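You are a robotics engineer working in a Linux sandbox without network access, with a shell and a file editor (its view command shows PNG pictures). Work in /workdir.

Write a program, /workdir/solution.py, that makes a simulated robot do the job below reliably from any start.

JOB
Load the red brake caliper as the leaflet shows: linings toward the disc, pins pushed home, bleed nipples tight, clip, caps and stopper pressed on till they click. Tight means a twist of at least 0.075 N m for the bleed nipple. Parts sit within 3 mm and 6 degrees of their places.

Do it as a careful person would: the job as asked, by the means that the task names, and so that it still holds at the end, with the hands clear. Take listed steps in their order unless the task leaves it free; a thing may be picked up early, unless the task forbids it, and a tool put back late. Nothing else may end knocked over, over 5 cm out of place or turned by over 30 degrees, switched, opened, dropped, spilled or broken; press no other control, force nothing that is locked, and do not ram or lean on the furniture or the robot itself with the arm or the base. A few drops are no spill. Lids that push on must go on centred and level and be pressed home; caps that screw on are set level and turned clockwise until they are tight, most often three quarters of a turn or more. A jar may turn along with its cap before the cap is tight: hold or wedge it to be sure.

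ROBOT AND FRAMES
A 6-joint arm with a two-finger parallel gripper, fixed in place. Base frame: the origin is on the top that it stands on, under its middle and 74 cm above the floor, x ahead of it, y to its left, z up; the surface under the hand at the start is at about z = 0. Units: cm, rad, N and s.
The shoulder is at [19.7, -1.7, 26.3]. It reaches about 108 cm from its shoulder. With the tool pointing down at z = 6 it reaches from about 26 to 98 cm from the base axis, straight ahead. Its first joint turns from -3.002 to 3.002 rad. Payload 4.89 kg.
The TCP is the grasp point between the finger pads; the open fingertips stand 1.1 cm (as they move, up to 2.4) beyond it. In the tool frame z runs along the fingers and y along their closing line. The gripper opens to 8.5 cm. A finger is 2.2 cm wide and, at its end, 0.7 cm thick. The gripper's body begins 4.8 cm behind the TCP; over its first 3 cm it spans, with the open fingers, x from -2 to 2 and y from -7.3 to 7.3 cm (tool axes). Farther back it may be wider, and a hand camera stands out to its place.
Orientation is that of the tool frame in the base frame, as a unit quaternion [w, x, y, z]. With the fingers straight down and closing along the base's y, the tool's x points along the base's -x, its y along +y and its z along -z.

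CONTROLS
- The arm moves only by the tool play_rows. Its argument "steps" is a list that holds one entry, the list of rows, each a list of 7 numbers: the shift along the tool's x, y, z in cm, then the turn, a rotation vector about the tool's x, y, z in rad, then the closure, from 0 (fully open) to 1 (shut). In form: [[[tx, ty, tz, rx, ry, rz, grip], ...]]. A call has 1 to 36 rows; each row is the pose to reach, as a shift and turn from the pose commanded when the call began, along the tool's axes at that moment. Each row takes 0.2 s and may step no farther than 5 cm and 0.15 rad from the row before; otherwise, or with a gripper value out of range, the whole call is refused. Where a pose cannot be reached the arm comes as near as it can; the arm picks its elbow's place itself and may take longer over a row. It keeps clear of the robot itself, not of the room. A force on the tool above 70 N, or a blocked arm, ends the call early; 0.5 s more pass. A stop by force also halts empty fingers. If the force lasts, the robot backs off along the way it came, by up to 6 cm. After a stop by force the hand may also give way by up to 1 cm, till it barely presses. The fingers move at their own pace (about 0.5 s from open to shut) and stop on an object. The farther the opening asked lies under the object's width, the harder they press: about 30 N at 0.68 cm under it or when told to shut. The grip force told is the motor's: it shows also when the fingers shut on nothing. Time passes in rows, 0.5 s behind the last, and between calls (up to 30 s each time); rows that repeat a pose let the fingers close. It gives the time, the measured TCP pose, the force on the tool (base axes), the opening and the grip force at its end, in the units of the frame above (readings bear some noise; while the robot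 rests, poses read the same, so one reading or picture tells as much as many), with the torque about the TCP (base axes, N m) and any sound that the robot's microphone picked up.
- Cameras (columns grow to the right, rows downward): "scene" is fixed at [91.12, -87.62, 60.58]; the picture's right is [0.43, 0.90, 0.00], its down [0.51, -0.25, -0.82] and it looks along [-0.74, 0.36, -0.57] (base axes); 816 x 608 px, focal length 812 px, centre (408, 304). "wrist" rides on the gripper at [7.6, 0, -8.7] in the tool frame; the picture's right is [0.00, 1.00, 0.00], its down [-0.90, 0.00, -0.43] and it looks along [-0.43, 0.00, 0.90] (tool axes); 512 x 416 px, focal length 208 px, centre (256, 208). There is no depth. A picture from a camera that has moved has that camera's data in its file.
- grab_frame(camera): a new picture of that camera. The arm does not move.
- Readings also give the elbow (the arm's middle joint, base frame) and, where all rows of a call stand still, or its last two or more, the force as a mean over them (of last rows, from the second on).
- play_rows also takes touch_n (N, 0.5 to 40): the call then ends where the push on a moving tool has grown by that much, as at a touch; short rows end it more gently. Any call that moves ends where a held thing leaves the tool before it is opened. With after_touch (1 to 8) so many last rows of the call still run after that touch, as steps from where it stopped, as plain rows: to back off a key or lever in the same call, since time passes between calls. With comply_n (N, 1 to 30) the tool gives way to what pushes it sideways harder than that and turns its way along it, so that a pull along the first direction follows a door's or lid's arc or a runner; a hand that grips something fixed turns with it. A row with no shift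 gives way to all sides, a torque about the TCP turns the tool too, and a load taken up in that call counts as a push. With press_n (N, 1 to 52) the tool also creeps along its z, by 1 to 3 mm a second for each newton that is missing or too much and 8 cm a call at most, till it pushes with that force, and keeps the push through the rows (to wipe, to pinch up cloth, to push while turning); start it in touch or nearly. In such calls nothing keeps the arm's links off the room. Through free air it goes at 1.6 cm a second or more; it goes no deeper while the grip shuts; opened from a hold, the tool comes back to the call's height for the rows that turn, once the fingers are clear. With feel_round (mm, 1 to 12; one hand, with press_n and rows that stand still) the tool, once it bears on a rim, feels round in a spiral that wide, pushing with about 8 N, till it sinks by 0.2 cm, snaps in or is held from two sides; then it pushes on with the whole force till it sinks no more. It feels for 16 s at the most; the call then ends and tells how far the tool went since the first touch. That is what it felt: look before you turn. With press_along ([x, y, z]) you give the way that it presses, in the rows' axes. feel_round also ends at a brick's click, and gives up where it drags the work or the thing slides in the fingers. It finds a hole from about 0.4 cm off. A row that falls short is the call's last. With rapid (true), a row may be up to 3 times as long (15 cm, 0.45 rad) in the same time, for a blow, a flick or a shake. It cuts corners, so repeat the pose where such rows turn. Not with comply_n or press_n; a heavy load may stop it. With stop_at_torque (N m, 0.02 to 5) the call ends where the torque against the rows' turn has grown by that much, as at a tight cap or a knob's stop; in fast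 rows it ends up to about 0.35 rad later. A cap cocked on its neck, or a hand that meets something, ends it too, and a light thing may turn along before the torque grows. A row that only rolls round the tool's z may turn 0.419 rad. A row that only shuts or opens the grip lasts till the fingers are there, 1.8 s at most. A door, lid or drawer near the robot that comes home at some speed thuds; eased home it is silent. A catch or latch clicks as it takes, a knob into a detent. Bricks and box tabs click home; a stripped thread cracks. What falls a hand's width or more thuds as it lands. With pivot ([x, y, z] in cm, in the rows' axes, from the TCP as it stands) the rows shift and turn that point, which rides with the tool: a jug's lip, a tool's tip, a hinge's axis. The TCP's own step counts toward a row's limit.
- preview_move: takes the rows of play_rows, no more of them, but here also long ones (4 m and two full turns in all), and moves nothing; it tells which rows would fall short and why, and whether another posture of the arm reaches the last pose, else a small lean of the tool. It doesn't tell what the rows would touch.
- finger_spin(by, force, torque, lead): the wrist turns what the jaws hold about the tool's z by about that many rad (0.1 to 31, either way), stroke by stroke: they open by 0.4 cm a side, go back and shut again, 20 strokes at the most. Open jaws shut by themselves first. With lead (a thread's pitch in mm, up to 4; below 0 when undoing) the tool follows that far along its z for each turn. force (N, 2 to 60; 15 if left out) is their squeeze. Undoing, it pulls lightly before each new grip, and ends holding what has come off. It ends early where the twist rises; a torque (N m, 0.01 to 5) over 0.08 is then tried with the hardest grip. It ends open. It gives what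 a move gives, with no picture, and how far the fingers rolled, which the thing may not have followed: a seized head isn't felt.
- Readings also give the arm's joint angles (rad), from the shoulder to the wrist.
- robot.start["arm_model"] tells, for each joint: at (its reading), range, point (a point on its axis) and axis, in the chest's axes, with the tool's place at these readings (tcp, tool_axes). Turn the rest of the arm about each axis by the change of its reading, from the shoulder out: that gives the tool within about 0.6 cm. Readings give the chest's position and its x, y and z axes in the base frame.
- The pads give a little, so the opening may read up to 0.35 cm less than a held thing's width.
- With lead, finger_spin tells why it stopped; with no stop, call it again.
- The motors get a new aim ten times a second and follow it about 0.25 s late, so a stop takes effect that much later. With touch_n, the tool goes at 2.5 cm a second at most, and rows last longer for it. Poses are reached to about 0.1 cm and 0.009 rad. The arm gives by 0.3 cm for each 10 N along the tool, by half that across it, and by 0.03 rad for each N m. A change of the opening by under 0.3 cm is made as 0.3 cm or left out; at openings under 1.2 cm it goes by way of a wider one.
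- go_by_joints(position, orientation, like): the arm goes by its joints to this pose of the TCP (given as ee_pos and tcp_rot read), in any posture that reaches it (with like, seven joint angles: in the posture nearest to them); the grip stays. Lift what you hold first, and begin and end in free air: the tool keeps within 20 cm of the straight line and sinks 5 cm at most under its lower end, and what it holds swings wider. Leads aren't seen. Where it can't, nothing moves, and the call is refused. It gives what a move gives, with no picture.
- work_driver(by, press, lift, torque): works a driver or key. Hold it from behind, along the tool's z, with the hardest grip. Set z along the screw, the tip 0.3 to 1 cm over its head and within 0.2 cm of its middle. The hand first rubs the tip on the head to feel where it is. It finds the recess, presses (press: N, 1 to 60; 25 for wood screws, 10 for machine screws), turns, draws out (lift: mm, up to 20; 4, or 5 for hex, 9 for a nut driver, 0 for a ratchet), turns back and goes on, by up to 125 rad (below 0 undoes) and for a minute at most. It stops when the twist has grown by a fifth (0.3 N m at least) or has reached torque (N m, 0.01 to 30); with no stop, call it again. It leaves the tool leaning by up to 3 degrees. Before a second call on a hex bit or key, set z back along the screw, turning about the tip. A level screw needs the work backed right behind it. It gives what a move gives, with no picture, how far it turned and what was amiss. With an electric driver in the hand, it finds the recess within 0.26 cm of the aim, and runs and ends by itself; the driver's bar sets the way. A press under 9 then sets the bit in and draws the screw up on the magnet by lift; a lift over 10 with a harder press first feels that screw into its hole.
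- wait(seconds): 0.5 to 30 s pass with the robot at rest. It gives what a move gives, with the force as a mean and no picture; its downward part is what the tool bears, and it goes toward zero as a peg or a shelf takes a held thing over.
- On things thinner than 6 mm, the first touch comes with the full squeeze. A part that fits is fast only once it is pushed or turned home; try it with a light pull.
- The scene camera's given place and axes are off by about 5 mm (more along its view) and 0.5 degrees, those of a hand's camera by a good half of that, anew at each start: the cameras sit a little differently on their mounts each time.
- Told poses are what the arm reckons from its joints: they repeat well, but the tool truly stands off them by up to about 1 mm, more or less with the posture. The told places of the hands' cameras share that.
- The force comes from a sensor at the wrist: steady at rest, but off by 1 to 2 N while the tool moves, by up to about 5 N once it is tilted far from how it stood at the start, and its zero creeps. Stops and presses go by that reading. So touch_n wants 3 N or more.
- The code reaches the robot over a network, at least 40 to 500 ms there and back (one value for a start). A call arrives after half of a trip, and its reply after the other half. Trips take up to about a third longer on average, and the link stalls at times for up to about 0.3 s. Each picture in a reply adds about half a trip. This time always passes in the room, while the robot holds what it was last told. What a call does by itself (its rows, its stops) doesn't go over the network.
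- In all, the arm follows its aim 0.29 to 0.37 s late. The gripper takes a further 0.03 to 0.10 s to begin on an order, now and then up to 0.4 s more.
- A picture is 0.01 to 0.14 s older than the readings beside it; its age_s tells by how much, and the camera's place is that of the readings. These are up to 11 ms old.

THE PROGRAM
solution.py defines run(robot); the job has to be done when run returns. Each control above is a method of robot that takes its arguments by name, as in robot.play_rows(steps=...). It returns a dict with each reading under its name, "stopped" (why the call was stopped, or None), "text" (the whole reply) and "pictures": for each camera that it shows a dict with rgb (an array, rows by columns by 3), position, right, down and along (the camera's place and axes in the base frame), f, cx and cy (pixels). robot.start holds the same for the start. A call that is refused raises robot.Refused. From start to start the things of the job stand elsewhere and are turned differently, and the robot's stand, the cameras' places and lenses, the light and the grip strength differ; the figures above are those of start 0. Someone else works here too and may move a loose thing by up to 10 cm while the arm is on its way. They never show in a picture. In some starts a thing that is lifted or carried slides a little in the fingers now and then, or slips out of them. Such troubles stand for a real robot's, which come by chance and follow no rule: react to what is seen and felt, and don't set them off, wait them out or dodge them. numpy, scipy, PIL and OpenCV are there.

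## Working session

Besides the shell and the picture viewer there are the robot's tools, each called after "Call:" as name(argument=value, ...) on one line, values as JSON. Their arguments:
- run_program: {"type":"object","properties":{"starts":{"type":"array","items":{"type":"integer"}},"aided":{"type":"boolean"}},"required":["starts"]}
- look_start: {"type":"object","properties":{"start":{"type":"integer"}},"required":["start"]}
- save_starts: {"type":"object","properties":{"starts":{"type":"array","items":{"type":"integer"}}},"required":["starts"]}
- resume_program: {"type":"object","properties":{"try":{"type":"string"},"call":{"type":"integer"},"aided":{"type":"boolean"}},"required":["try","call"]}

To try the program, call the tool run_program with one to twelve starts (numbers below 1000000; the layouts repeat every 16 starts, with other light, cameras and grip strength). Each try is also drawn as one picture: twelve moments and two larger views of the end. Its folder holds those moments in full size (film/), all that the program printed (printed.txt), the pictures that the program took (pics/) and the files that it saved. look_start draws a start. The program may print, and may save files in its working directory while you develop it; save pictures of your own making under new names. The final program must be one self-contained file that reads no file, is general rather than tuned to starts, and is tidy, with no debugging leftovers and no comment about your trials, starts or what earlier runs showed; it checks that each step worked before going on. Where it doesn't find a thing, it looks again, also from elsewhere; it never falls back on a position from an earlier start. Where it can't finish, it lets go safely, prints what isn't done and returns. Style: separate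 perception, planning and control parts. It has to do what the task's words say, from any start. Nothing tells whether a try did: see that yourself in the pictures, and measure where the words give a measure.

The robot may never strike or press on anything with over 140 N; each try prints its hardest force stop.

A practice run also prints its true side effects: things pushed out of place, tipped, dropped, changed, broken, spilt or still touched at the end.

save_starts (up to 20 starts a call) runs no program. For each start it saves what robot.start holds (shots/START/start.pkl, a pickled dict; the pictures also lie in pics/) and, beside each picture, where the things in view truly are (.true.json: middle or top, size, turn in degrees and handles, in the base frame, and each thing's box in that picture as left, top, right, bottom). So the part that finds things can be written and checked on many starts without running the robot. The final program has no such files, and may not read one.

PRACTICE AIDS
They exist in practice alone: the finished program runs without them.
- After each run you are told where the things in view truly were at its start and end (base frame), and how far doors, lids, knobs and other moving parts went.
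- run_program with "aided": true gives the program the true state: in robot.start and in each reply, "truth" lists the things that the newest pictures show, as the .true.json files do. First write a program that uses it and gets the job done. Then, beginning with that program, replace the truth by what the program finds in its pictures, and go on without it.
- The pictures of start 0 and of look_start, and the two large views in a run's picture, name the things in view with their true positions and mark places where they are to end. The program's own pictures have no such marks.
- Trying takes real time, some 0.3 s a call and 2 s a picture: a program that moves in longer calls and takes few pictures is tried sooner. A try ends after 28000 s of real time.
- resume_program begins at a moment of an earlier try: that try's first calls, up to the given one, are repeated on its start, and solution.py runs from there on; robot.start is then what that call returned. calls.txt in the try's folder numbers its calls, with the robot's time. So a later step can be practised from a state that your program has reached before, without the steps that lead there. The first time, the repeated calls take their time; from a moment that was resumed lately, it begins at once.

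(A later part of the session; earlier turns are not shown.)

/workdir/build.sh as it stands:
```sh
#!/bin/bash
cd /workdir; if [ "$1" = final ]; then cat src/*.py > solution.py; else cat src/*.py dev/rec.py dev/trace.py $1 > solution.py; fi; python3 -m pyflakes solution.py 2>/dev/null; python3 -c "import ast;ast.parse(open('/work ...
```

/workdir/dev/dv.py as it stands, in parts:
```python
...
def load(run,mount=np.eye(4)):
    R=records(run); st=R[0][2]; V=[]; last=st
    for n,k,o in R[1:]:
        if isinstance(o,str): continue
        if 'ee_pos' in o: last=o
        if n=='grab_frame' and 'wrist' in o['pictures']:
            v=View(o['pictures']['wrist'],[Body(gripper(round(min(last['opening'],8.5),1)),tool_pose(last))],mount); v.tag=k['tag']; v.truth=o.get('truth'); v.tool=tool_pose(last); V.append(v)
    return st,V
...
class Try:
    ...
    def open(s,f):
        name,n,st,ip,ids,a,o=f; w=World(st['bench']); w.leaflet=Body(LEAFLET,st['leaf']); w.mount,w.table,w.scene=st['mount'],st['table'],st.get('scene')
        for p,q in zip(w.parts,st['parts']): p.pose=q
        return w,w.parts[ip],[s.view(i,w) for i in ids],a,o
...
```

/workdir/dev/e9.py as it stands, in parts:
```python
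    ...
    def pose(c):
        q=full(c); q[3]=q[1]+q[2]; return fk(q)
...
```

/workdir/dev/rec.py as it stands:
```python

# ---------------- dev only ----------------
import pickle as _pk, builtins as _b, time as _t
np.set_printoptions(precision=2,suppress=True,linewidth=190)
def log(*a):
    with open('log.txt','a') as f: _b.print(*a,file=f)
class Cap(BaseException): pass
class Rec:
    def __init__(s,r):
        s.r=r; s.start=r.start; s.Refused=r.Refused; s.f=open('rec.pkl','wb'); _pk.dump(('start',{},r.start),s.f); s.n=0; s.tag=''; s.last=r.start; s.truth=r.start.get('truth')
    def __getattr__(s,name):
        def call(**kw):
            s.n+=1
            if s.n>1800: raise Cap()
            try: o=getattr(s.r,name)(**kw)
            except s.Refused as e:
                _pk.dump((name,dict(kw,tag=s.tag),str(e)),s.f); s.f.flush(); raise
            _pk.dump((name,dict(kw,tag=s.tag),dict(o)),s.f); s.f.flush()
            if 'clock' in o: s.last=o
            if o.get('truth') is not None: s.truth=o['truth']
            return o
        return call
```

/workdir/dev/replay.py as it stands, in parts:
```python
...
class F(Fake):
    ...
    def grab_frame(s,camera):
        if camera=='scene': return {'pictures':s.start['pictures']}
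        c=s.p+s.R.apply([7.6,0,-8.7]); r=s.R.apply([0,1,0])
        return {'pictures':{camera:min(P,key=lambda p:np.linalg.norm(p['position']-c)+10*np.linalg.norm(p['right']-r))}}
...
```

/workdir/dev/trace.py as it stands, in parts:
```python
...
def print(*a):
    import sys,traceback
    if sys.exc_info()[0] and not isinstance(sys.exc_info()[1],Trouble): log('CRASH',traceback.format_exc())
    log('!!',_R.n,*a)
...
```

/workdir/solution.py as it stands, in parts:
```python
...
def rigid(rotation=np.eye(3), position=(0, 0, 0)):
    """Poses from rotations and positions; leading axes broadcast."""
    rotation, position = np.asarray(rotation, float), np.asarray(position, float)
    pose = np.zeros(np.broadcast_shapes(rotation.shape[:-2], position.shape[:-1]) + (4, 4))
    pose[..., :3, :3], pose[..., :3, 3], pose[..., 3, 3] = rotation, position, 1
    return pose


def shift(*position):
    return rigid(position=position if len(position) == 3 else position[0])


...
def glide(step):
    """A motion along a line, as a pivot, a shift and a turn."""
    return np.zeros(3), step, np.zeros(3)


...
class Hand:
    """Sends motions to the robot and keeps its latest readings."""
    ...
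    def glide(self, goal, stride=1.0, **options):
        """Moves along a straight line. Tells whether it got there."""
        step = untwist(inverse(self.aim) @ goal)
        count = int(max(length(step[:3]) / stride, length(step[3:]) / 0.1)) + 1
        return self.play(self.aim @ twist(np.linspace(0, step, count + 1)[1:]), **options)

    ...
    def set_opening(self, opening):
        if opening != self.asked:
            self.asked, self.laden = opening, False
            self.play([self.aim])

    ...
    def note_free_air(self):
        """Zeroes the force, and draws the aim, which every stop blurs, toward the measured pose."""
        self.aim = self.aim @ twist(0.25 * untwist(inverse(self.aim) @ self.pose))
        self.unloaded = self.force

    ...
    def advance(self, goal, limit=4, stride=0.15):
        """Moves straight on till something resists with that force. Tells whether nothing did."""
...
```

Call:
run_program(starts=[128,129,130,131,132,133,134,135,136,137,138,139], aided=false)

```text
start 128: the program ran to its end; ended at 1248 s after 563 calls; force stops 0; side effects: none; picture: runs/035_start128/film.png
truly, at the start (base frame, cm): caliper pad middle [45.2, -75.8, 4.0], turned 135.0 degrees; pad shim middle [38.2, -82.7, 4.6], turned 135.0 degrees; pad pin middle [11.5, -57.0, 2.3], turned 135.0 degrees; caliper pad middle [41.8, -79.1, 4.0], turned 135.0 degrees; pad shim middle [35.3, -85.7, 4.6], turned 135.0 degrees; pad pin middle [14.0, -59.5, 2.3], turned 135.0 degrees; spring clip middle [10.3, -40.4, 0.9], turned -180.0 degrees; bleed nipple middle [14.5, -43.9, 0.7], turned -171.0 degrees; bleed nipple middle [4.9, -47.2, 0.7], turned 9.0 degrees; dust cap middle [28.8, -55.9, 1.4], turned 43.0 degrees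; dust cap middle [17.0, -73.7, 0.8], turned -71.0 degrees; port stopper middle [13.6, -69.9, 0.9], turned -40.0 degrees
truly, at the end (base frame, cm): caliper pad middle [30.2, -64.6, 5.2], turned -45.0 degrees; pad shim middle [30.8, -63.9, 5.8], turned -45.0 degrees; pad pin middle [27.7, -63.6, 7.6], turned 135.0 degrees; caliper pad middle [28.3, -66.6, 5.2], turned 135.0 degrees; pad shim middle [27.5, -67.2, 5.8], turned 135.0 degrees; pad pin middle [31.2, -67.0, 7.6], turned 135.0 degrees; spring clip middle [29.2, -65.6, 8.3], turned 135.0 degrees; bleed nipple middle [27.9, -59.1, 7.8], turned 107.0 degrees; bleed nipple middle [22.7, -64.3, 7.8], turned 45.0 degrees; dust cap middle [27.9, -59.1, 9.1], turned -119.0 degrees; port stopper middle [35.7, -66.9, 7.5], turned -5.0 degrees

start 129: the program ran to its end; ended at 1342 s after 647 calls; force stops 0; side effects: none; picture: runs/035_start129/film.png
truly, at the start (base frame, cm): caliper pad middle [21.7, 85.5, 4.0], turned -90.0 degrees; pad shim middle [31.5, 85.5, 4.6], turned -90.0 degrees; pad pin middle [32.2, 48.4, 2.3], turned -90.0 degrees; caliper pad middle [26.5, 85.5, 4.0], turned -90.0 degrees; pad shim middle [35.7, 85.5, 4.6], turned -90.0 degrees; pad pin middle [32.2, 52.0, 2.3], turned -90.0 degrees; spring clip middle [13.3, 50.6, 0.9], turned -117.0 degrees; bleed nipple middle [23.2, 55.5, 0.8], turned -13.0 degrees; bleed nipple middle [23.2, 39.6, 0.7], turned -147.0 degrees; dust cap middle [30.3, 36.5, 0.8], turned 171.0 degrees; dust cap middle [19.4, 78.6, 0.8], turned -58.0 degrees; port stopper middle [25.0, 77.7, 0.9], turned -96.0 degrees; caliper leaflet middle [55.3, 67.2, 13.3], turned -96.0 degrees; thick washer middle [27.6, 26.9, 2.0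], turned -90.0 degrees; base gasket middle [35.4, 25.9, 1.9], turned -90.0 degrees; thick washer middle [27.6, 23.3, 2.0], turned -90.0 degrees
truly, at the end (base frame, cm): caliper pad middle [24.4, 66.9, 5.3], turned 90.0 degrees; pad shim middle [23.6, 67.1, 5.8], turned -90.0 degrees; pad pin middle [25.4, 64.6, 7.6], turned -90.0 degrees; caliper pad middle [27.2, 66.9, 5.2], turned -90.0 degrees; pad shim middle [28.2, 67.0, 5.8], turned -90.0 degrees; pad pin middle [25.4, 69.4, 7.6], turned -90.0 degrees; spring clip middle [25.8, 67.0, 8.3], turned 90.0 degrees; bleed nipple middle [29.5, 61.5, 7.8], turned -60.0 degrees; bleed nipple middle [22.1, 61.5, 7.8], turned -121.0 degrees; dust cap middle [29.5, 61.5, 9.1], turned -141.0 degrees; dust cap middle [22.1, 61.5, 9.1], turned -75.0 degrees; port stopper middle [22.1, 72.5, 7.5], turned 141.0 degrees; caliper leaflet middle [55.3, 67.2, 13.3], turned -96.0 degrees
stopper: it slipped out of the fingers

start 130: the program ran to its end; ended at 1209 s after 627 calls; force stops 0; side effects: none; picture: runs/035_start130/film.png
truly, at the start (base frame, cm): caliper pad middle [21.6, 85.5, 4.0], turned -90.0 degrees; pad shim middle [31.5, 85.5, 4.6], turned -90.0 degrees; pad pin middle [32.2, 48.5, 2.3], turned -90.0 degrees; caliper pad middle [26.4, 85.5, 4.0], turned -90.0 degrees; pad shim middle [35.7, 85.5, 4.6], turned -90.0 degrees; pad pin middle [32.2, 52.0, 2.3], turned -90.0 degrees; spring clip middle [36.7, 70.0, 0.9], turned 106.0 degrees; bleed nipple middle [39.0, 42.7, 0.7], turned -144.0 degrees; bleed nipple middle [40.0, 61.5, 0.7], turned 144.0 degrees; dust cap middle [34.1, 37.5, 0.8], turned 52.0 degrees; dust cap middle [11.7, 42.9, 0.8], turned -33.0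 degrees; port stopper middle [17.2, 51.4, 0.9], turned 65.0 degrees; caliper leaflet middle [54.9, 70.1, 13.3], turned -94.0 degrees; base gasket middle [35.4, 25.9, 1.9], turned -90.0 degrees; thick washer middle [27.6, 26.9, 2.0], turned -90.0 degrees; thick washer middle [27.6, 23.3, 2.0], turned -90.0 degrees
truly, at the end (base frame, cm): caliper pad middle [24.4, 67.1, 5.2], turned 90.0 degrees; pad shim middle [23.5, 67.0, 5.8], turned -90.0 degrees; pad pin middle [25.4, 64.6, 7.6], turned -90.0 degrees; caliper pad middle [27.2, 67.1, 5.2], turned -90.0 degrees; pad shim middle [28.1, 67.1, 5.8], turned -90.0 degrees; pad pin middle [25.4, 69.4, 7.6], turned -90.0 degrees; spring clip middle [25.8, 67.0, 8.3], turned 90.0 degrees; bleed nipple middle [22.1, 61.5, 7.8], turned 91.0 degrees; bleed nipple middle [29.5, 61.5, 7.8], turned 16.0 degrees; dust cap middle [29.5, 61.5, 9.1], turned 76.0 degrees; dust cap middle [22.1, 61.5, 9.1], turned -51.0 degrees; port stopper middle [22.1, 72.5, 7.5], turned 142.0 degrees; caliper leaflet middle [54.9, 70.1, 13.3], turned -94.0 degrees
clip: it has been moved

start 131: the program ran to its end; ended at 1207 s after 616 calls; force stops 0; side effects: none; picture: runs/035_start131/film.png
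truly, at the start (base frame, cm): caliper pad middle [21.7, 75.5, 4.0], turned -90.0 degrees; pad shim middle [31.5, 75.5, 4.6], turned -90.0 degrees; pad pin middle [32.2, 38.4, 2.3], turned -90.0 degrees; caliper pad middle [26.5, 75.5, 4.0], turned -90.0 degrees; pad shim middle [35.7, 75.5, 4.6], turned -90.0 degrees; pad pin middle [32.2, 42.0, 2.3], turned -90.0 degrees; spring clip middle [37.9, 32.0, 1.3], turned 136.0 degrees; bleed nipple middle [37.3, 53.9, 0.7], turned -94.0 degrees; bleed nipple middle [11.4, 50.5, 0.7], turned -1.0 degrees; dust cap middle [39.6, 59.5, 0.8], turned -144.0 degrees; dust cap middle [41.3, 50.8, 0.8], turned 80.0 degrees; port stopper middle [22.6, 26.4, 0.9], turned 6.0 degrees; base gasket middle [35.4, 15.9, 1.9], turned -90.0 degrees; head gasket middle [35.4, 7.1, 1.9], turned -90.0 degrees; thick washer middle [27.6, 16.9, 2.0], turned -90.0 degrees; engine leaflet middle [56.7, -9.0, 13.3], turned -90.0 degrees
truly, at the end (base frame, cm): caliper pad middle [24.4, 57.1, 5.2], turned 90.0 degrees; pad shim middle [23.5, 57.1, 5.8], turned -90.0 degrees; pad pin middle [25.4, 54.6, 7.6], turned -90.0 degrees; caliper pad middle [27.2, 57.0, 5.2], turned -90.0 degrees; pad shim middle [28.1, 57.0, 5.8], turned -90.0 degrees; pad pin middle [25.4, 59.4, 7.6], turned -90.0 degrees; spring clip middle [25.8, 57.0, 8.3], turned -90.0 degrees; bleed nipple middle [22.1, 51.5, 7.8], turned 30.0 degrees; dust cap middle [22.1, 51.5, 9.1], turned -129.0 degrees; port stopper middle [22.1, 62.5, 7.5], turned 130.0 degrees; lead boot middle [13.7, 108.7, 1.0], turned 179.0 degrees; lead boot middle [21.1, 108.9, 1.0], turned 179.0 degrees; lead boot middle [17.4, 110.1, 1.0], turned 179.0 degrees; lead boot middle [24.8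, 109.7, 1.0], turned 179.0 degrees; caliper leaflet middle [55.5, 62.3, 13.3], turned -93.0 degrees
shim: it slipped out of the fingers
bleed nipple: it slipped out of the fingers

start 132: the program ran to its end; ended at 1473 s after 638 calls; force stops 0; side effects: none; picture: runs/035_start132/film.png
truly, at the start (base frame, cm): caliper pad middle [21.7, 85.5, 4.0], turned -90.0 degrees; pad shim middle [31.5, 85.5, 4.6], turned -90.0 degrees; pad pin middle [32.2, 48.4, 2.3], turned -90.0 degrees; caliper pad middle [26.5, 85.5, 4.0], turned -90.0 degrees; pad shim middle [35.7, 85.5, 4.6], turned -90.0 degrees; pad pin middle [32.2, 52.0, 2.3], turned -90.0 degrees; spring clip middle [41.2, 62.3, 0.9], turned -126.0 degrees; bleed nipple middle [16.4, 49.3, 0.7], turned 99.0 degrees; bleed nipple middle [18.5, 41.4, 0.7], turned -91.0 degrees; dust cap middle [39.5, 35.8, 0.8], turned -96.0 degrees; dust cap middle [16.3, 64.4, 0.7], turned 87.0 degrees; port stopper middle [21.7, 41.4, 0.8], turned -84.0 degrees; thick washer middle [27.6, 26.9, 2.0], turned -90.0 degrees; dowel sleeve middle [23.0, 23.3, 1.6], turned -90.0 degrees; thick washer middle [27.6, 23.3, 2.0], turned -90.0 degrees; dowel sleeve middle [23.0, 19.7, 1.6], turned -90.0 degrees
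truly, at the end (base frame, cm): caliper pad middle [24.4, 66.9, 5.2], turned 90.0 degrees; pad shim middle [23.4, 67.0, 5.8], turned 90.0 degrees; pad pin middle [25.4, 64.6, 7.6], turned -90.0 degrees; caliper pad middle [27.2, 67.0, 5.2], turned -90.0 degrees; pad shim middle [28.1, 66.9, 5.8], turned 90.0 degrees; pad pin middle [25.4, 69.4, 7.6], turned -90.0 degrees; spring clip middle [25.8, 67.0, 8.3], turned 90.0 degrees; bleed nipple middle [22.1, 61.5, 7.8], turned -121.0 degrees; dust cap middle [22.1, 61.5, 9.1], turned -149.0 degrees; port stopper middle [22.1, 72.5, 7.5], turned 27.0 degrees

start 133: the program ran to its end; ended at 1295 s after 583 calls; force stops 0; side effects: none; picture: runs/035_start133/film.png
truly, at the start (base frame, cm): caliper pad middle [45.2, -68.7, 4.0], turned 135.0 degrees; pad shim middle [38.2, -75.7, 4.6], turned 135.0 degrees; pad pin middle [11.5, -49.9, 2.3], turned 135.0 degrees; caliper pad middle [41.8, -72.1, 4.0], turned 135.0 degrees; pad shim middle [35.3, -78.6, 4.6], turned 135.0 degrees; pad pin middle [14.0, -52.4, 2.3], turned 135.0 degrees; spring clip middle [35.8, -46.7, 0.9], turned 172.0 degrees; bleed nipple middle [42.7, -61.2, 0.7], turned -61.0 degrees; bleed nipple middle [32.1, -51.0, 1.3], turned 25.0 degrees; dust cap middle [20.2, -67.6, 0.8], turned 76.0 degrees; dust cap middle [9.6, -63.2, 0.8], turned -78.0 degrees; port stopper middle [3.0, -52.1, 0.8], turned -108.0 degrees; base gasket middle [-6.7, -36.3, 1.9], turned 135.0 degrees; thick washer middle [-0.5, -31.5, 2.0], turned 135.0 degrees; thick washer middle [-3.0, -28.9, 2.0], turned 135.0 degrees; head gasket middle [-12.9, -30.1, 1.9], turned 135.0 degrees
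truly, at the end (base frame, cm): caliper pad middle [30.1, -57.5, 5.2], turned -45.0 degrees; pad shim middle [30.8, -56.8, 5.8], turned -45.0 degrees; pad pin middle [27.7, -56.6, 7.6], turned 135.0 degrees; caliper pad middle [28.3, -59.6, 5.2], turned 135.0 degrees; pad shim middle [27.5, -60.1, 5.8], turned -45.0 degrees; pad pin middle [31.1, -59.9, 7.6], turned 135.0 degrees; spring clip middle [29.2, -58.5, 8.3], turned 135.0 degrees; bleed nipple middle [22.7, -57.3, 7.8], turned -118.0 degrees; bleed nipple middle [27.9, -52.0, 7.8], turned 165.0 degrees; dust cap middle [27.9, -52.0, 9.1], turned -96.0 degrees; dust cap middle [22.7, -57.3, 9.1], turned -28.0 degrees; port stopper middle [35.7, -59.8, 7.5], turned 26.0 degrees; caliper leaflet middle [7.5, -80.9, 13.3], turned 136.0 degrees

start 134: the program ran to its end; ended at 1379 s after 620 calls; force stops 0; side effects: none; picture: runs/035_start134/film.png
truly, at the start (base frame, cm): caliper pad middle [45.2, -68.7, 4.0], turned 135.0 degrees; pad shim middle [38.2, -75.7, 4.6], turned 135.0 degrees; pad pin middle [11.5, -49.9, 2.3], turned 135.0 degrees; caliper pad middle [41.8, -72.1, 4.0], turned 135.0 degrees; pad shim middle [35.3, -78.6, 4.6], turned 135.0 degrees; pad pin middle [14.0, -52.4, 2.3], turned 135.0 degrees; spring clip middle [25.4, -72.3, 0.9], turned 47.0 degrees; bleed nipple middle [36.4, -68.6, 0.7], turned -74.0 degrees; bleed nipple middle [8.4, -40.7, 0.7], turned -135.0 degrees; dust cap middle [19.0, -65.8, 0.8], turned -32.0 degrees; dust cap middle [-2.9, -49.2, 0.8], turned -138.0 degrees; port stopper middle [49.7, -58.2, 0.9], turned -43.0 degrees; caliper leaflet middle [-1.2, -70.5, 13.3], turned 137.0 degrees; base gasket middle [-6.7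, -36.3, 1.9], turned 135.0 degrees; thick washer middle [-0.5, -31.5, 2.0], turned 135.0 degrees; thick washer middle [-3.0, -28.9, 2.0], turned 135.0 degrees
truly, at the end (base frame, cm): caliper pad middle [30.0, -57.5, 5.2], turned -45.0 degrees; pad shim middle [30.8, -56.9, 5.8], turned 135.0 degrees; pad pin middle [27.8, -56.6, 7.6], turned 135.0 degrees; caliper pad middle [28.2, -59.5, 5.2], turned 135.0 degrees; pad shim middle [27.5, -60.2, 5.8], turned 135.0 degrees; pad pin middle [31.1, -60.0, 7.6], turned 135.0 degrees; spring clip middle [29.2, -58.5, 8.3], turned -45.0 degrees; bleed nipple middle [22.7, -57.3, 7.8], turned -180.0 degrees; bleed nipple middle [27.9, -52.0, 7.8], turned -63.0 degrees; dust cap middle [22.7, -57.3, 9.1], turned -150.0 degrees; dust cap middle [27.9, -52.1, 9.3], turned 129.0 degrees; port stopper middle [35.7, -59.8, 7.5], turned 45.0 degrees
shim: it slipped out of the fingers
stopper: it has been moved

start 135: the program ran to its end; ended at 1640 s after 813 calls; force stops 0; side effects: none; picture: runs/035_start135/film.png
truly, at the start (base frame, cm): caliper pad middle [45.1, -68.7, 4.0], turned 135.0 degrees; pad shim middle [38.2, -75.7, 4.6], turned 135.0 degrees; pad pin middle [11.5, -50.0, 2.3], turned 135.0 degrees; caliper pad middle [41.8, -72.1, 4.0], turned 135.0 degrees; pad shim middle [35.2, -78.6, 4.6], turned 135.0 degrees; pad pin middle [14.0, -52.4, 2.3], turned 135.0 degrees; spring clip middle [5.8, -42.7, 0.9], turned 3.0 degrees; bleed nipple middle [23.1, -49.6, 0.7], turned -78.0 degrees; bleed nipple middle [11.6, -32.2, 0.7], turned -84.0 degrees; dust cap middle [48.9, -52.1, 0.8], turned -32.0 degrees; dust cap middle [15.4, -62.4, 0.8], turned -107.0 degrees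; port stopper middle [16.2, -68.4, 0.9], turned -38.0 degrees
truly, at the end (base frame, cm): caliper pad middle [30.1, -57.7, 5.3], turned -45.0 degrees; pad shim middle [30.8, -56.8, 5.8], turned 135.0 degrees; pad pin middle [27.7, -56.6, 7.6], turned 135.0 degrees; caliper pad middle [28.2, -59.6, 5.3], turned 135.0 degrees; pad shim middle [27.5, -60.3, 5.8], turned 135.0 degrees; pad pin middle [31.1, -60.0, 7.6], turned 135.0 degrees; spring clip middle [29.1, -58.5, 8.3], turned -45.0 degrees; bleed nipple middle [22.6, -57.3, 7.8], turned 31.0 degrees; bleed nipple middle [27.9, -52.0, 7.8], turned 89.0 degrees; dust cap middle [27.9, -52.0, 9.1], turned 108.0 degrees; dust cap middle [22.6, -57.3, 9.1], turned 44.0 degrees; port stopper middle [35.6, -59.8, 7.5], turned -116.0 degrees; caliper leaflet middle [13.9, -86.7, 13.3], turned 134.0 degrees
shim: it is no longer in the fingers

start 136: the program ran to its end; ended at 1313 s after 629 calls; force stops 0; side effects: none; picture: runs/035_start136/film.png
truly, at the start (base frame, cm): caliper pad middle [21.7, 80.5, 4.0], turned -90.0 degrees; pad shim middle [31.5, 80.5, 4.6], turned -90.0 degrees; pad pin middle [32.2, 43.4, 2.3], turned -90.0 degrees; caliper pad middle [26.5, 80.5, 4.0], turned -90.0 degrees; pad shim middle [35.7, 80.5, 4.6], turned -90.0 degrees; pad pin middle [32.2, 47.0, 2.3], turned -90.0 degrees; spring clip middle [24.7, 31.6, 0.9], turned -122.0 degrees; bleed nipple middle [14.1, 37.1, 0.7], turned -55.0 degrees; bleed nipple middle [31.9, 72.7, 0.7], turned 133.0 degrees; dust cap middle [24.3, 38.4, 1.6], turned 133.0 degrees; dust cap middle [40.2, 48.7, 0.8], turned -140.0 degrees; port stopper middle [28.7, 53.2, 1.5], turned -28.0 degrees;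 thick washer middle [27.6, 21.9, 2.0], turned -90.0 degrees; dowel sleeve middle [23.0, 18.3, 1.6], turned -90.0 degrees; thick washer middle [27.6, 18.3, 2.0], turned -90.0 degrees
truly, at the end (base frame, cm): caliper pad middle [24.4, 61.9, 5.3], turned 90.0 degrees; pad shim middle [23.4, 62.1, 5.8], turned -90.0 degrees; pad pin middle [25.4, 59.6, 7.6], turned -90.0 degrees; caliper pad middle [27.2, 62.1, 5.2], turned -90.0 degrees; pad shim middle [28.1, 62.0, 5.8], turned -90.0 degrees; pad pin middle [25.4, 64.4, 7.6], turned -90.0 degrees; spring clip middle [25.8, 62.0, 8.3], turned -90.0 degrees; bleed nipple middle [22.1, 56.5, 7.8], turned -150.0 degrees; bleed nipple middle [29.5, 56.5, 7.8], turned -151.0 degrees; dust cap middle [22.1, 56.5, 9.1], turned -81.0 degrees; dust cap middle [29.5, 56.5, 9.1], turned 105.0 degrees; port stopper middle [22.1, 67.5, 7.5], turned 167.0 degrees; lead boot middle [13.7, 113.7, 1.0], turned 179.0 degrees; lead boot middle [21.1, 113.9, 1.0], turned 179.0 degrees; lead boot middle [17.4, 115.1, 1.0], turned 179.0 degrees; lead boot middle [24.8, 114.7, 1.0], turned 179.0 degrees

start 137: the program ran to its end; ended at 1218 s after 616 calls; force stops 0; side effects: none; picture: runs/035_start137/film.png
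truly, at the start (base frame, cm): caliper pad middle [45.1, -68.7, 4.0], turned 135.0 degrees; pad shim middle [38.2, -75.7, 4.6], turned 135.0 degrees; pad pin middle [11.5, -50.0, 2.3], turned 135.0 degrees; caliper pad middle [41.8, -72.1, 4.0], turned 135.0 degrees; pad shim middle [35.2, -78.6, 4.6], turned 135.0 degrees; pad pin middle [14.0, -52.4, 2.3], turned 135.0 degrees; spring clip middle [16.1, -39.3, 2.3], turned 13.0 degrees; bleed nipple middle [29.8, -44.4, 0.7], turned 167.0 degrees; bleed nipple middle [35.3, -49.3, 0.7], turned -32.0 degrees; dust cap middle [14.1, -64.8, 0.8], turned -88.0 degrees; dust cap middle [18.7, -63.9, 0.8], turned -37.0 degrees; port stopper middle [48.3, -63.0, 0.9], turned -61.0 degrees
truly, at the end (base frame, cm): caliper pad middle [30.2, -57.6, 5.2], turned -45.0 degrees; pad shim middle [30.7, -56.8, 5.8], turned 135.0 degrees; pad pin middle [27.7, -56.6, 7.6], turned 135.0 degrees; caliper pad middle [28.2, -59.6, 5.2], turned 135.0 degrees; pad shim middle [27.5, -60.2, 5.8], turned 135.0 degrees; pad pin middle [31.1, -60.0, 7.6], turned 135.0 degrees; spring clip middle [29.1, -58.5, 8.3], turned -45.0 degrees; bleed nipple middle [27.9, -52.0, 7.8], turned -44.0 degrees; bleed nipple middle [22.6, -57.3, 7.8], turned -120.0 degrees; dust cap middle [22.6, -57.3, 9.1], turned -150.0 degrees; dust cap middle [27.9, -52.0, 9.1], turned 106.0 degrees; port stopper middle [35.6, -59.8, 7.5], turned -18.0 degrees

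start 138: the program ran to its end; ended at 1387 s after 618 calls; force stops 0; side effects: none; picture: runs/035_start138/film.png
truly, at the start (base frame, cm): caliper pad middle [21.7, 90.5, 4.0], turned -90.0 degrees; pad shim middle [31.5, 90.5, 4.6], turned -90.0 degrees; pad pin middle [32.2, 53.4, 2.3], turned -90.0 degrees; caliper pad middle [26.5, 90.5, 4.0], turned -90.0 degrees; pad shim middle [35.7, 90.5, 4.6], turned -90.0 degrees; pad pin middle [32.2, 57.0, 2.3], turned -90.0 degrees; spring clip middle [35.5, 76.2, 1.2], turned 19.0 degrees; bleed nipple middle [34.3, 42.4, 0.7], turned 75.0 degrees; bleed nipple middle [17.1, 67.5, 0.7], turned 154.0 degrees; dust cap middle [18.6, 39.4, 0.8], turned 64.0 degrees; dust cap middle [10.3, 63.3, 0.8], turned 62.0 degrees; port stopper middle [27.6, 42.9, 0.9], turned 51.0 degrees; base gasket middle [35.4, 30.9, 1.9], turned -90.0 degrees; head gasket middle [35.4, 22.1, 1.9], turned -90.0 degrees; thick washer middle [27.6, 31.9, 2.0], turned -90.0 degrees; thick washer middle [27.6, 28.3, 2.0], turned -90.0 degrees
truly, at the end (base frame, cm): caliper pad middle [24.4, 72.1, 5.2], turned 90.0 degrees; pad shim middle [23.5, 71.9, 5.8], turned 90.0 degrees; pad pin middle [25.4, 69.6, 7.6], turned -90.0 degrees; caliper pad middle [27.2, 71.9, 5.2], turned -90.0 degrees; pad shim middle [28.1, 72.0, 5.8], turned 90.0 degrees; pad pin middle [25.4, 74.4, 7.6], turned -90.0 degrees; spring clip middle [25.8, 72.0, 8.3], turned -90.0 degrees; bleed nipple middle [29.5, 66.5, 7.8], turned -135.0 degrees; bleed nipple middle [22.1, 66.5, 7.8], turned -164.0 degrees; dust cap middle [22.1, 66.5, 9.1], turned -12.0 degrees; dust cap middle [29.5, 66.5, 9.1], turned -135.0 degrees; port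 stopper middle [22.1, 77.5, 7.5], turned -128.0 degrees
pad: it slipped out of the fingers

start 139: the program ran to its end; ended at 1368 s after 614 calls; force stops 0; side effects: none; picture: runs/035_start139/film.png
truly, at the start (base frame, cm): caliper pad middle [21.7, 80.5, 4.0], turned -90.0 degrees; pad shim middle [31.5, 80.5, 4.6], turned -90.0 degrees; pad pin middle [32.2, 43.4, 2.3], turned -90.0 degrees; caliper pad middle [26.5, 80.5, 4.0], turned -90.0 degrees; pad shim middle [35.7, 80.5, 4.6], turned -90.0 degrees; pad pin middle [32.2, 47.0, 2.3], turned -90.0 degrees; spring clip middle [38.7, 38.1, 1.0], turned 39.0 degrees; bleed nipple middle [17.2, 47.3, 0.7], turned -133.0 degrees; bleed nipple middle [32.6, 59.9, 1.3], turned -15.0 degrees; dust cap middle [11.1, 62.2, 0.8], turned 156.0 degrees; dust cap middle [14.9, 34.1, 0.8], turned -127.0 degrees; port stopper middle [18.4, 54.2, 1.5], turned 56.0 degrees
truly, at the end (base frame, cm): caliper pad middle [24.4, 61.9, 5.2], turned 90.0 degrees; pad shim middle [23.5, 62.0, 5.8], turned 90.0 degrees; pad pin middle [25.4, 59.6, 7.6], turned -90.0 degrees; caliper pad middle [27.2, 61.9, 5.2], turned -90.0 degrees; pad shim middle [28.1, 62.0, 5.8], turned 90.0 degrees; pad pin middle [25.4, 64.4, 7.6], turned -90.0 degrees; spring clip middle [25.8, 62.0, 8.3], turned -90.0 degrees; bleed nipple middle [29.5, 56.5, 7.8], turned 1.0 degrees; bleed nipple middle [22.1, 56.5, 7.8], turned -60.0 degrees; dust cap middle [29.5, 56.5, 9.1], turned 66.0 degrees; dust cap middle [22.1, 56.5, 9.1], turned -149.0 degrees; port stopper middle [22.1, 67.5, 7.5], turned 81.0 degrees; caliper leaflet middle [51.6, 67.2, 13.3], turned -98.0 degrees
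```

```bash
cd /workdir; ls runs/035_start134 runs/035_start134/film; ls runs/035_start134/pics | tail -8; tail -5 runs/035_start134/calls.txt; cat runs/035_start134/printed.txt
```

```text
runs/035_start134:
calls.txt
film
film.png
pics
printed.txt
solution.py

runs/035_start134/film:
00_0s.png
01_45s.png
02_108s.png
03_148s.png
04_225s.png
05_354s.png
06_517s.png
07_615s.png
08_764s.png
09_913s.png
10_1148s.png
11_1379s.png
668_wrist.json
668_wrist.png
670_wrist.json
670_wrist.png
672_wrist.json
672_wrist.png
674_wrist.json
674_wrist.png
616 1373.4 s play_rows
617 1373.7 s grab_frame
618 1375.4 s play_rows
619 1375.8 s grab_frame
620 1378.7 s play_rows
shim: it slipped out of the fingers
stopper: it has been moved
```

View /workdir/runs/035_start134/film.png

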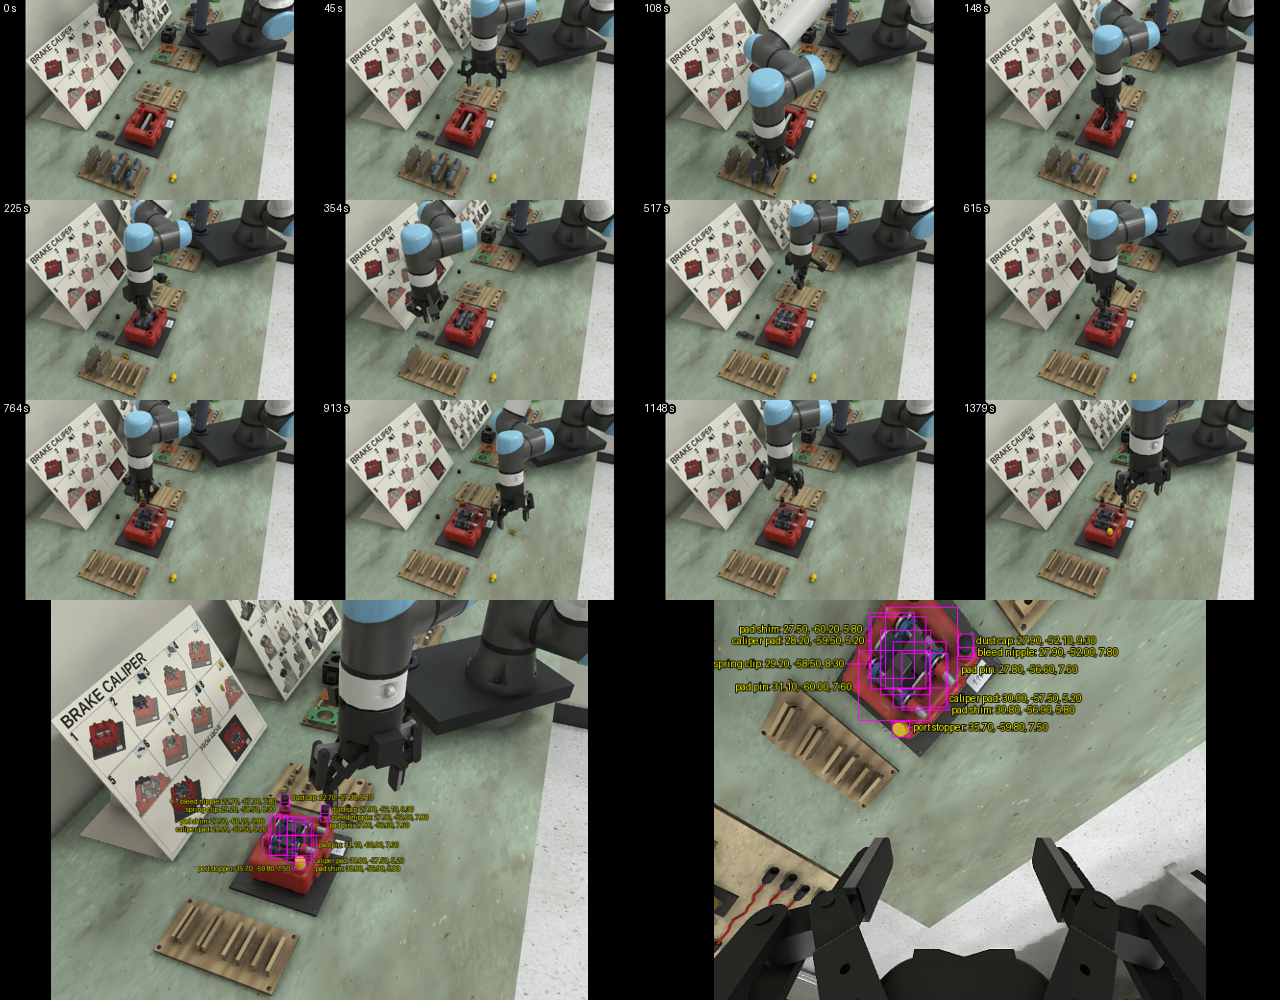

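```bash
cd /workdir; cat > dev/_t.py <<'EOF'
import sys,glob,json,numpy as np,cv2
C={128:(29.2,-65.6),129:(25.8,67),130:(25.8,67),131:(25.8,57),132:(25.8,67),133:(29.2,-58.5),134:(29.2,-58.5),135:(29.2,-58.5),136:(25.8,62),137:(29.2,-58.5),138:(25.8,72),139:(25.8,62)}
rows=[]
for s in map(int,sys.argv[2:]):
    fs=sorted(glob.glob(f'/workdir/runs/{sys.argv[1]}_start{s}/pics/*_wrist.png'),key=lambda f:int(f.split('/')[-1].split('_')[0]))[-12:]
    row=[]
    for f in fs[1::3]:
        j=json.load(open(f[:-3]+'json')); im=cv2.imread(f)
        d=np.array([*C[s],7.])-j['position']; z=d@j['along']
        u,v=j['cx']+j['f']*(d@j['right'])/z,j['cy']+j['f']*(d@j['down'])/z; r=j['f']*9/z
        M=np.array([[160/r,0,160-160*u/r],[0,160/r,160-160*v/r]])
        c=cv2.warpAffine(im,M,(320,320),flags=cv2.INTER_CUBIC); cv2.putText(c,str(s),(4,16),0,.6,(255,255,255),2); row.append(c)
    rows.append(np.hstack(row))
cv2.imwrite('/workdir/tmp/v2.png',np.vstack(rows))
EOF
head -c 500 runs/035_start134/pics/674_wrist.json; python3 dev/_t.py 035 128 131 132 134
```

```text
{"position": [33.29, -52.42, 20.78], "right": [0.0057, 1.0, 0.0002], "down": [0.9024, -0.0052, 0.4308], "along": [0.4308, -0.0023, -0.9024], "f": 208.1, "cx": 256.0, "cy": 208.0, "age_s": 0.045}
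```

View /workdir/tmp/v2.png

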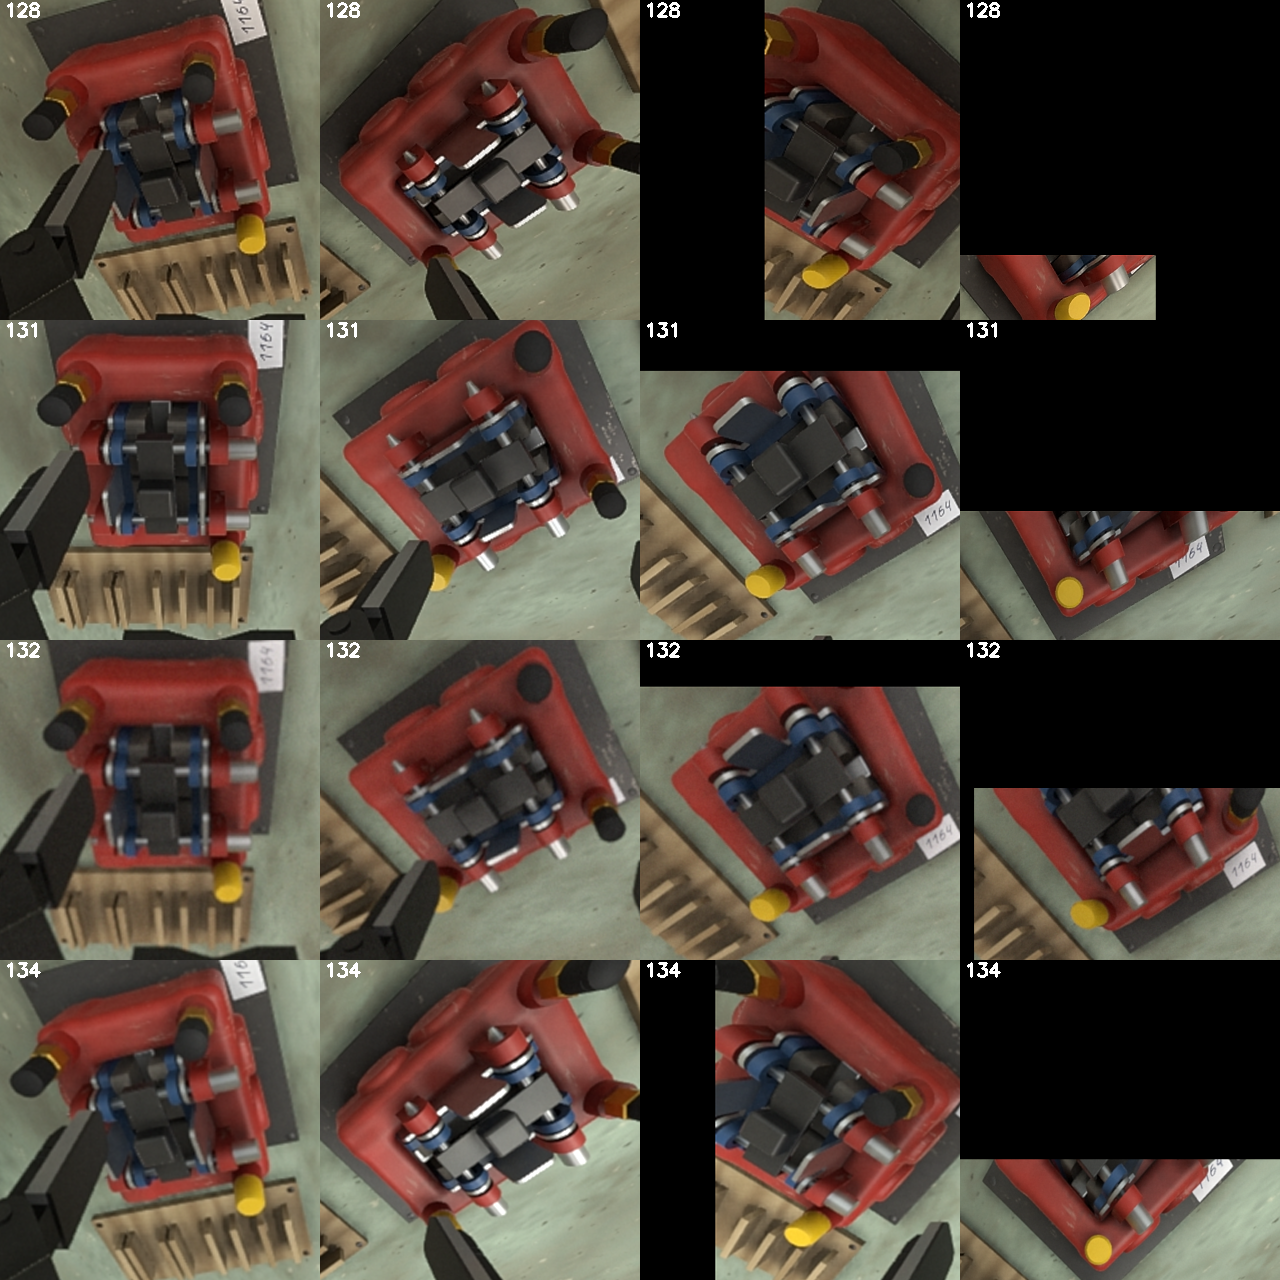

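```bash
cd /workdir; cp solution.py tmp/final_b3285b97.py; cat > dev/check_end.py <<'EOF'

def run(robot):
    hand=Hand(robot)
    def truth():
        return [t for c in ('wrist',) for t in robot.grab_frame(camera=c)['truth']]
    seen=robot.grab_frame(camera='scene')['truth']+truth()
    centre=np.array([t['centre'] for t in seen if t['name']=='spring clip'][0])
    R=hand.pose[:3,:3]
    over=rigid(R,centre-26*R@[-0.43,0,0.9]-R@[7.6,0,-8.7])
    hand.glide(over,2)
    ts=truth()
    for t in ts:
        if t['name'] in('dust cap','bleed nipple'): print(t['name'],t['centre'],'tilt',t.get('tilt',0))
    cap=max((t['centre'] for t in ts if t['name']=='dust cap'),key=lambda c:c[2])
    if cap[2]<9.25: return
    hand.set_opening(2.8)
    at=rigid(R,[cap[0],cap[1],11.3])
    hand.glide(shift(0,0,8)@at,2); hand.note_free_air()
    print('down',hand.advance(at,4,0.3))
    hand.set_opening(1.0); f0=np.array(robot.wait(seconds=1)['ft_force']); start=hand.aim
    for i in range(8):
        hand.glide(shift(0,0,0.05)@hand.aim); r=robot.wait(seconds=1); f=np.array(r['ft_force'])-f0
        print('pull %.2f cm: z %.2f, Fz %.1f'%(0.05*(i+1),r['ee_pos'][2],f[2]),r.get('heard'))
        if abs(f[2])>3: break
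    hand.glide(start); hand.set_opening(2.8); hand.glide(shift(0,0,8)@at,1); hand.glide(over,2)
    print([t['centre'] for t in truth() if t['name']=='dust cap'])
EOF
cat src/*.py dev/check_end.py > solution.py; for s in 128 131 132 134; do tail -1 runs/035_start$s/calls.txt; done
```

```text
563 1248.0 s play_rows
616 1207.0 s play_rows
638 1472.5 s play_rows
620 1378.7 s play_rows
```

Call:
resume_program(try="035_start134", call=620, aided=true)

```text
start 134: the program ran to its end; ended at 1430 s after 30 calls; force stops 0; side effects: none; picture: runs/036_start134/film.png
truly, at the start (base frame, cm): caliper pad middle [45.2, -68.7, 4.0], turned 135.0 degrees; pad shim middle [38.2, -75.7, 4.6], turned 135.0 degrees; pad pin middle [11.5, -49.9, 2.3], turned 135.0 degrees; caliper pad middle [41.8, -72.1, 4.0], turned 135.0 degrees; pad shim middle [35.3, -78.6, 4.6], turned 135.0 degrees; pad pin middle [14.0, -52.4, 2.3], turned 135.0 degrees; spring clip middle [25.4, -72.3, 0.9], turned 47.0 degrees; bleed nipple middle [36.4, -68.6, 0.7], turned -74.0 degrees; bleed nipple middle [8.4, -40.7, 0.7], turned -135.0 degrees; dust cap middle [19.0, -65.8, 0.8], turned -32.0 degrees; dust cap middle [-2.9, -49.2, 0.8], turned -138.0 degrees; port stopper middle [49.7, -58.2, 0.9], turned -43.0 degrees; caliper leaflet middle [-1.2, -70.5, 13.3], turned 137.0 degrees; base gasket middle [-6.7, -36.3, 1.9], turned 135.0 degrees; thick washer middle [-0.5, -31.5, 2.0], turned 135.0 degrees; thick washer middle [-3.0, -28.9, 2.0], turned 135.0 degrees
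truly, at the end (base frame, cm): caliper pad middle [30.0, -57.5, 5.2], turned -45.0 degrees; pad shim middle [30.8, -56.9, 5.8], turned 135.0 degrees; pad pin middle [27.8, -56.6, 7.6], turned 135.0 degrees; caliper pad middle [28.2, -59.5, 5.2], turned 135.0 degrees; pad shim middle [27.5, -60.2, 5.8], turned 135.0 degrees; pad pin middle [31.1, -60.0, 7.6], turned 135.0 degrees; spring clip middle [29.2, -58.5, 8.3], turned -45.0 degrees; bleed nipple middle [22.7, -57.3, 7.8], turned -180.0 degrees; bleed nipple middle [27.9, -52.0, 7.8], turned -63.0 degrees; dust cap middle [22.7, -57.3, 9.1], turned -150.0 degrees; dust cap middle [27.9, -52.1, 9.3], turned 129.0 degrees; port stopper middle [35.7, -59.8, 7.5], turned 45.0 degrees; caliper leaflet middle [-1.2, -70.5, 13.3], turned 137.0 degrees; thick washer middle [-0.5, -31.5, 2.0], turned 135.0 degrees; base gasket middle [-6.7, -36.3, 1.9], turned 135.0 degrees
bleed nipple [22.7, -57.3, 7.8] tilt 0
bleed nipple [27.9, -52.0, 7.8] tilt 0
dust cap [22.7, -57.3, 9.1] tilt 0
dust cap [27.9, -52.1, 9.3] tilt 0
down True
pull 0.05 cm: z 11.32, Fz 0.1 None
pull 0.10 cm: z 11.48, Fz -0.1 None
pull 0.15 cm: z 11.47, Fz 0.2 None
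pull 0.20 cm: z 11.47, Fz 0.2 None
pull 0.25 cm: z 11.59, Fz -0.3 None
pull 0.30 cm: z 11.59, Fz -0.5 None
pull 0.35 cm: z 11.67, Fz -0.1 None
pull 0.40 cm: z 11.67, Fz -0.3 None
[[22.7, -57.3, 9.1], [27.9, -52.1, 9.3]]
```

```bash
cd /workdir; cat > dev/check_end.py <<'EOF'

def run(robot):
    hand=Hand(robot)
    def truth():
        return [t for c in ('wrist',) for t in robot.grab_frame(camera=c)['truth']]
    def caps(): return [t['centre'] for t in truth() if t['name']=='dust cap']
    seen=robot.grab_frame(camera='scene')['truth']+truth()
    centre=np.array([t['centre'] for t in seen if t['name']=='spring clip'][0])
    R=hand.pose[:3,:3]
    over=rigid(R,centre-26*R@[-0.43,0,0.9]-R@[7.6,0,-8.7])
    hand.glide(over,2)
    for cap in sorted(caps(),key=lambda c:-c[2]):
        hand.set_opening(2.8)
        at=rigid(R,[cap[0],cap[1],11.3])
        hand.glide(shift(0,0,8)@at,2); hand.note_free_air()
        print(cap,'down',hand.advance(at,4,0.3))
        hand.set_opening(0); r=robot.wait(seconds=1); f0=np.array(r['ft_force']); start=hand.aim
        print('opening',r['opening'],'grip',r['gripper_force'],'F',f0,'z',r['ee_pos'][2],caps())
        for i in range(5):
            hand.glide(shift(0,0,0.1)@hand.aim); r=robot.wait(seconds=1); f=np.array(r['ft_force'])-f0
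            print(' z %.2f w %.2f Fz %.1f'%(r['ee_pos'][2],r['opening'],f[2]),r.get('heard'),caps())
            if abs(f[2])>3: break
        hand.glide(start); hand.set_opening(2.8); hand.glide(shift(0,0,8)@at,1)
    hand.glide(over,2); print(caps())
EOF
cat src/*.py dev/check_end.py > solution.py
```

```text
(no output)
```

Call:
resume_program(try="035_start134", call=620, aided=true)

```text
start 134: the program ran to its end; ended at 1440 s after 38 calls; force stops 0; side effects: none; picture: runs/037_start134/film.png
truly, at the start (base frame, cm): caliper pad middle [45.2, -68.7, 4.0], turned 135.0 degrees; pad shim middle [38.2, -75.7, 4.6], turned 135.0 degrees; pad pin middle [11.5, -49.9, 2.3], turned 135.0 degrees; caliper pad middle [41.8, -72.1, 4.0], turned 135.0 degrees; pad shim middle [35.3, -78.6, 4.6], turned 135.0 degrees; pad pin middle [14.0, -52.4, 2.3], turned 135.0 degrees; spring clip middle [25.4, -72.3, 0.9], turned 47.0 degrees; bleed nipple middle [36.4, -68.6, 0.7], turned -74.0 degrees; bleed nipple middle [8.4, -40.7, 0.7], turned -135.0 degrees; dust cap middle [19.0, -65.8, 0.8], turned -32.0 degrees; dust cap middle [-2.9, -49.2, 0.8], turned -138.0 degrees; port stopper middle [49.7, -58.2, 0.9], turned -43.0 degrees; caliper leaflet middle [-1.2, -70.5, 13.3], turned 137.0 degrees; base gasket middle [-6.7, -36.3, 1.9], turned 135.0 degrees; thick washer middle [-0.5, -31.5, 2.0], turned 135.0 degrees; thick washer middle [-3.0, -28.9, 2.0], turned 135.0 degrees
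truly, at the end (base frame, cm): caliper pad middle [30.0, -57.5, 5.2], turned -45.0 degrees; pad shim middle [30.8, -56.9, 5.8], turned 135.0 degrees; pad pin middle [27.8, -56.6, 7.6], turned 135.0 degrees; caliper pad middle [28.2, -59.5, 5.2], turned 135.0 degrees; pad shim middle [27.5, -60.2, 5.8], turned 135.0 degrees; pad pin middle [31.1, -60.0, 7.6], turned 135.0 degrees; spring clip middle [29.2, -58.5, 8.3], turned -45.0 degrees; bleed nipple middle [22.7, -57.3, 7.8], turned -180.0 degrees; bleed nipple middle [27.9, -52.0, 7.8], turned -63.0 degrees; dust cap middle [22.7, -57.3, 9.1], turned -150.0 degrees; dust cap middle [27.9, -52.1, 9.3], turned 129.0 degrees; port stopper middle [35.7, -59.8, 7.5], turned 45.0 degrees; caliper leaflet middle [-1.2, -70.5, 13.3], turned 137.0 degrees; thick washer middle [-0.5, -31.5, 2.0], turned 135.0 degrees; base gasket middle [-6.7, -36.3, 1.9], turned 135.0 degrees
[27.9, -52.1, 9.3] down True
opening 1.4 grip 40.4 F [-1.6  3.9  1.4] z 11.36 [[22.7, -57.3, 9.1], [27.9, -52.1, 9.3]]
 z 11.36 w 1.40 Fz -0.2 None [[22.7, -57.3, 9.1], [27.9, -52.1, 9.3]]
 z 11.36 w 1.40 Fz -2.9 None [[22.7, -57.3, 9.1], [27.9, -52.1, 9.3]]
 z 11.36 w 1.40 Fz -5.0 None [[22.7, -57.3, 9.1], [27.9, -52.1, 9.3]]
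[22.7, -57.3, 9.1] down True
opening 1.35 grip 40.8 F [-1.2  4.2  1.5] z 11.33 [[22.6, -57.3, 9.1], [27.9, -52.1, 9.3]]
 z 11.33 w 1.35 Fz 0.3 None [[22.7, -57.3, 9.1], [27.9, -52.1, 9.3]]
 z 11.33 w 1.35 Fz -3.8 None [[22.7, -57.3, 9.1], [27.9, -52.1, 9.3]]
[[22.7, -57.3, 9.1], [27.9, -52.1, 9.3]]
```

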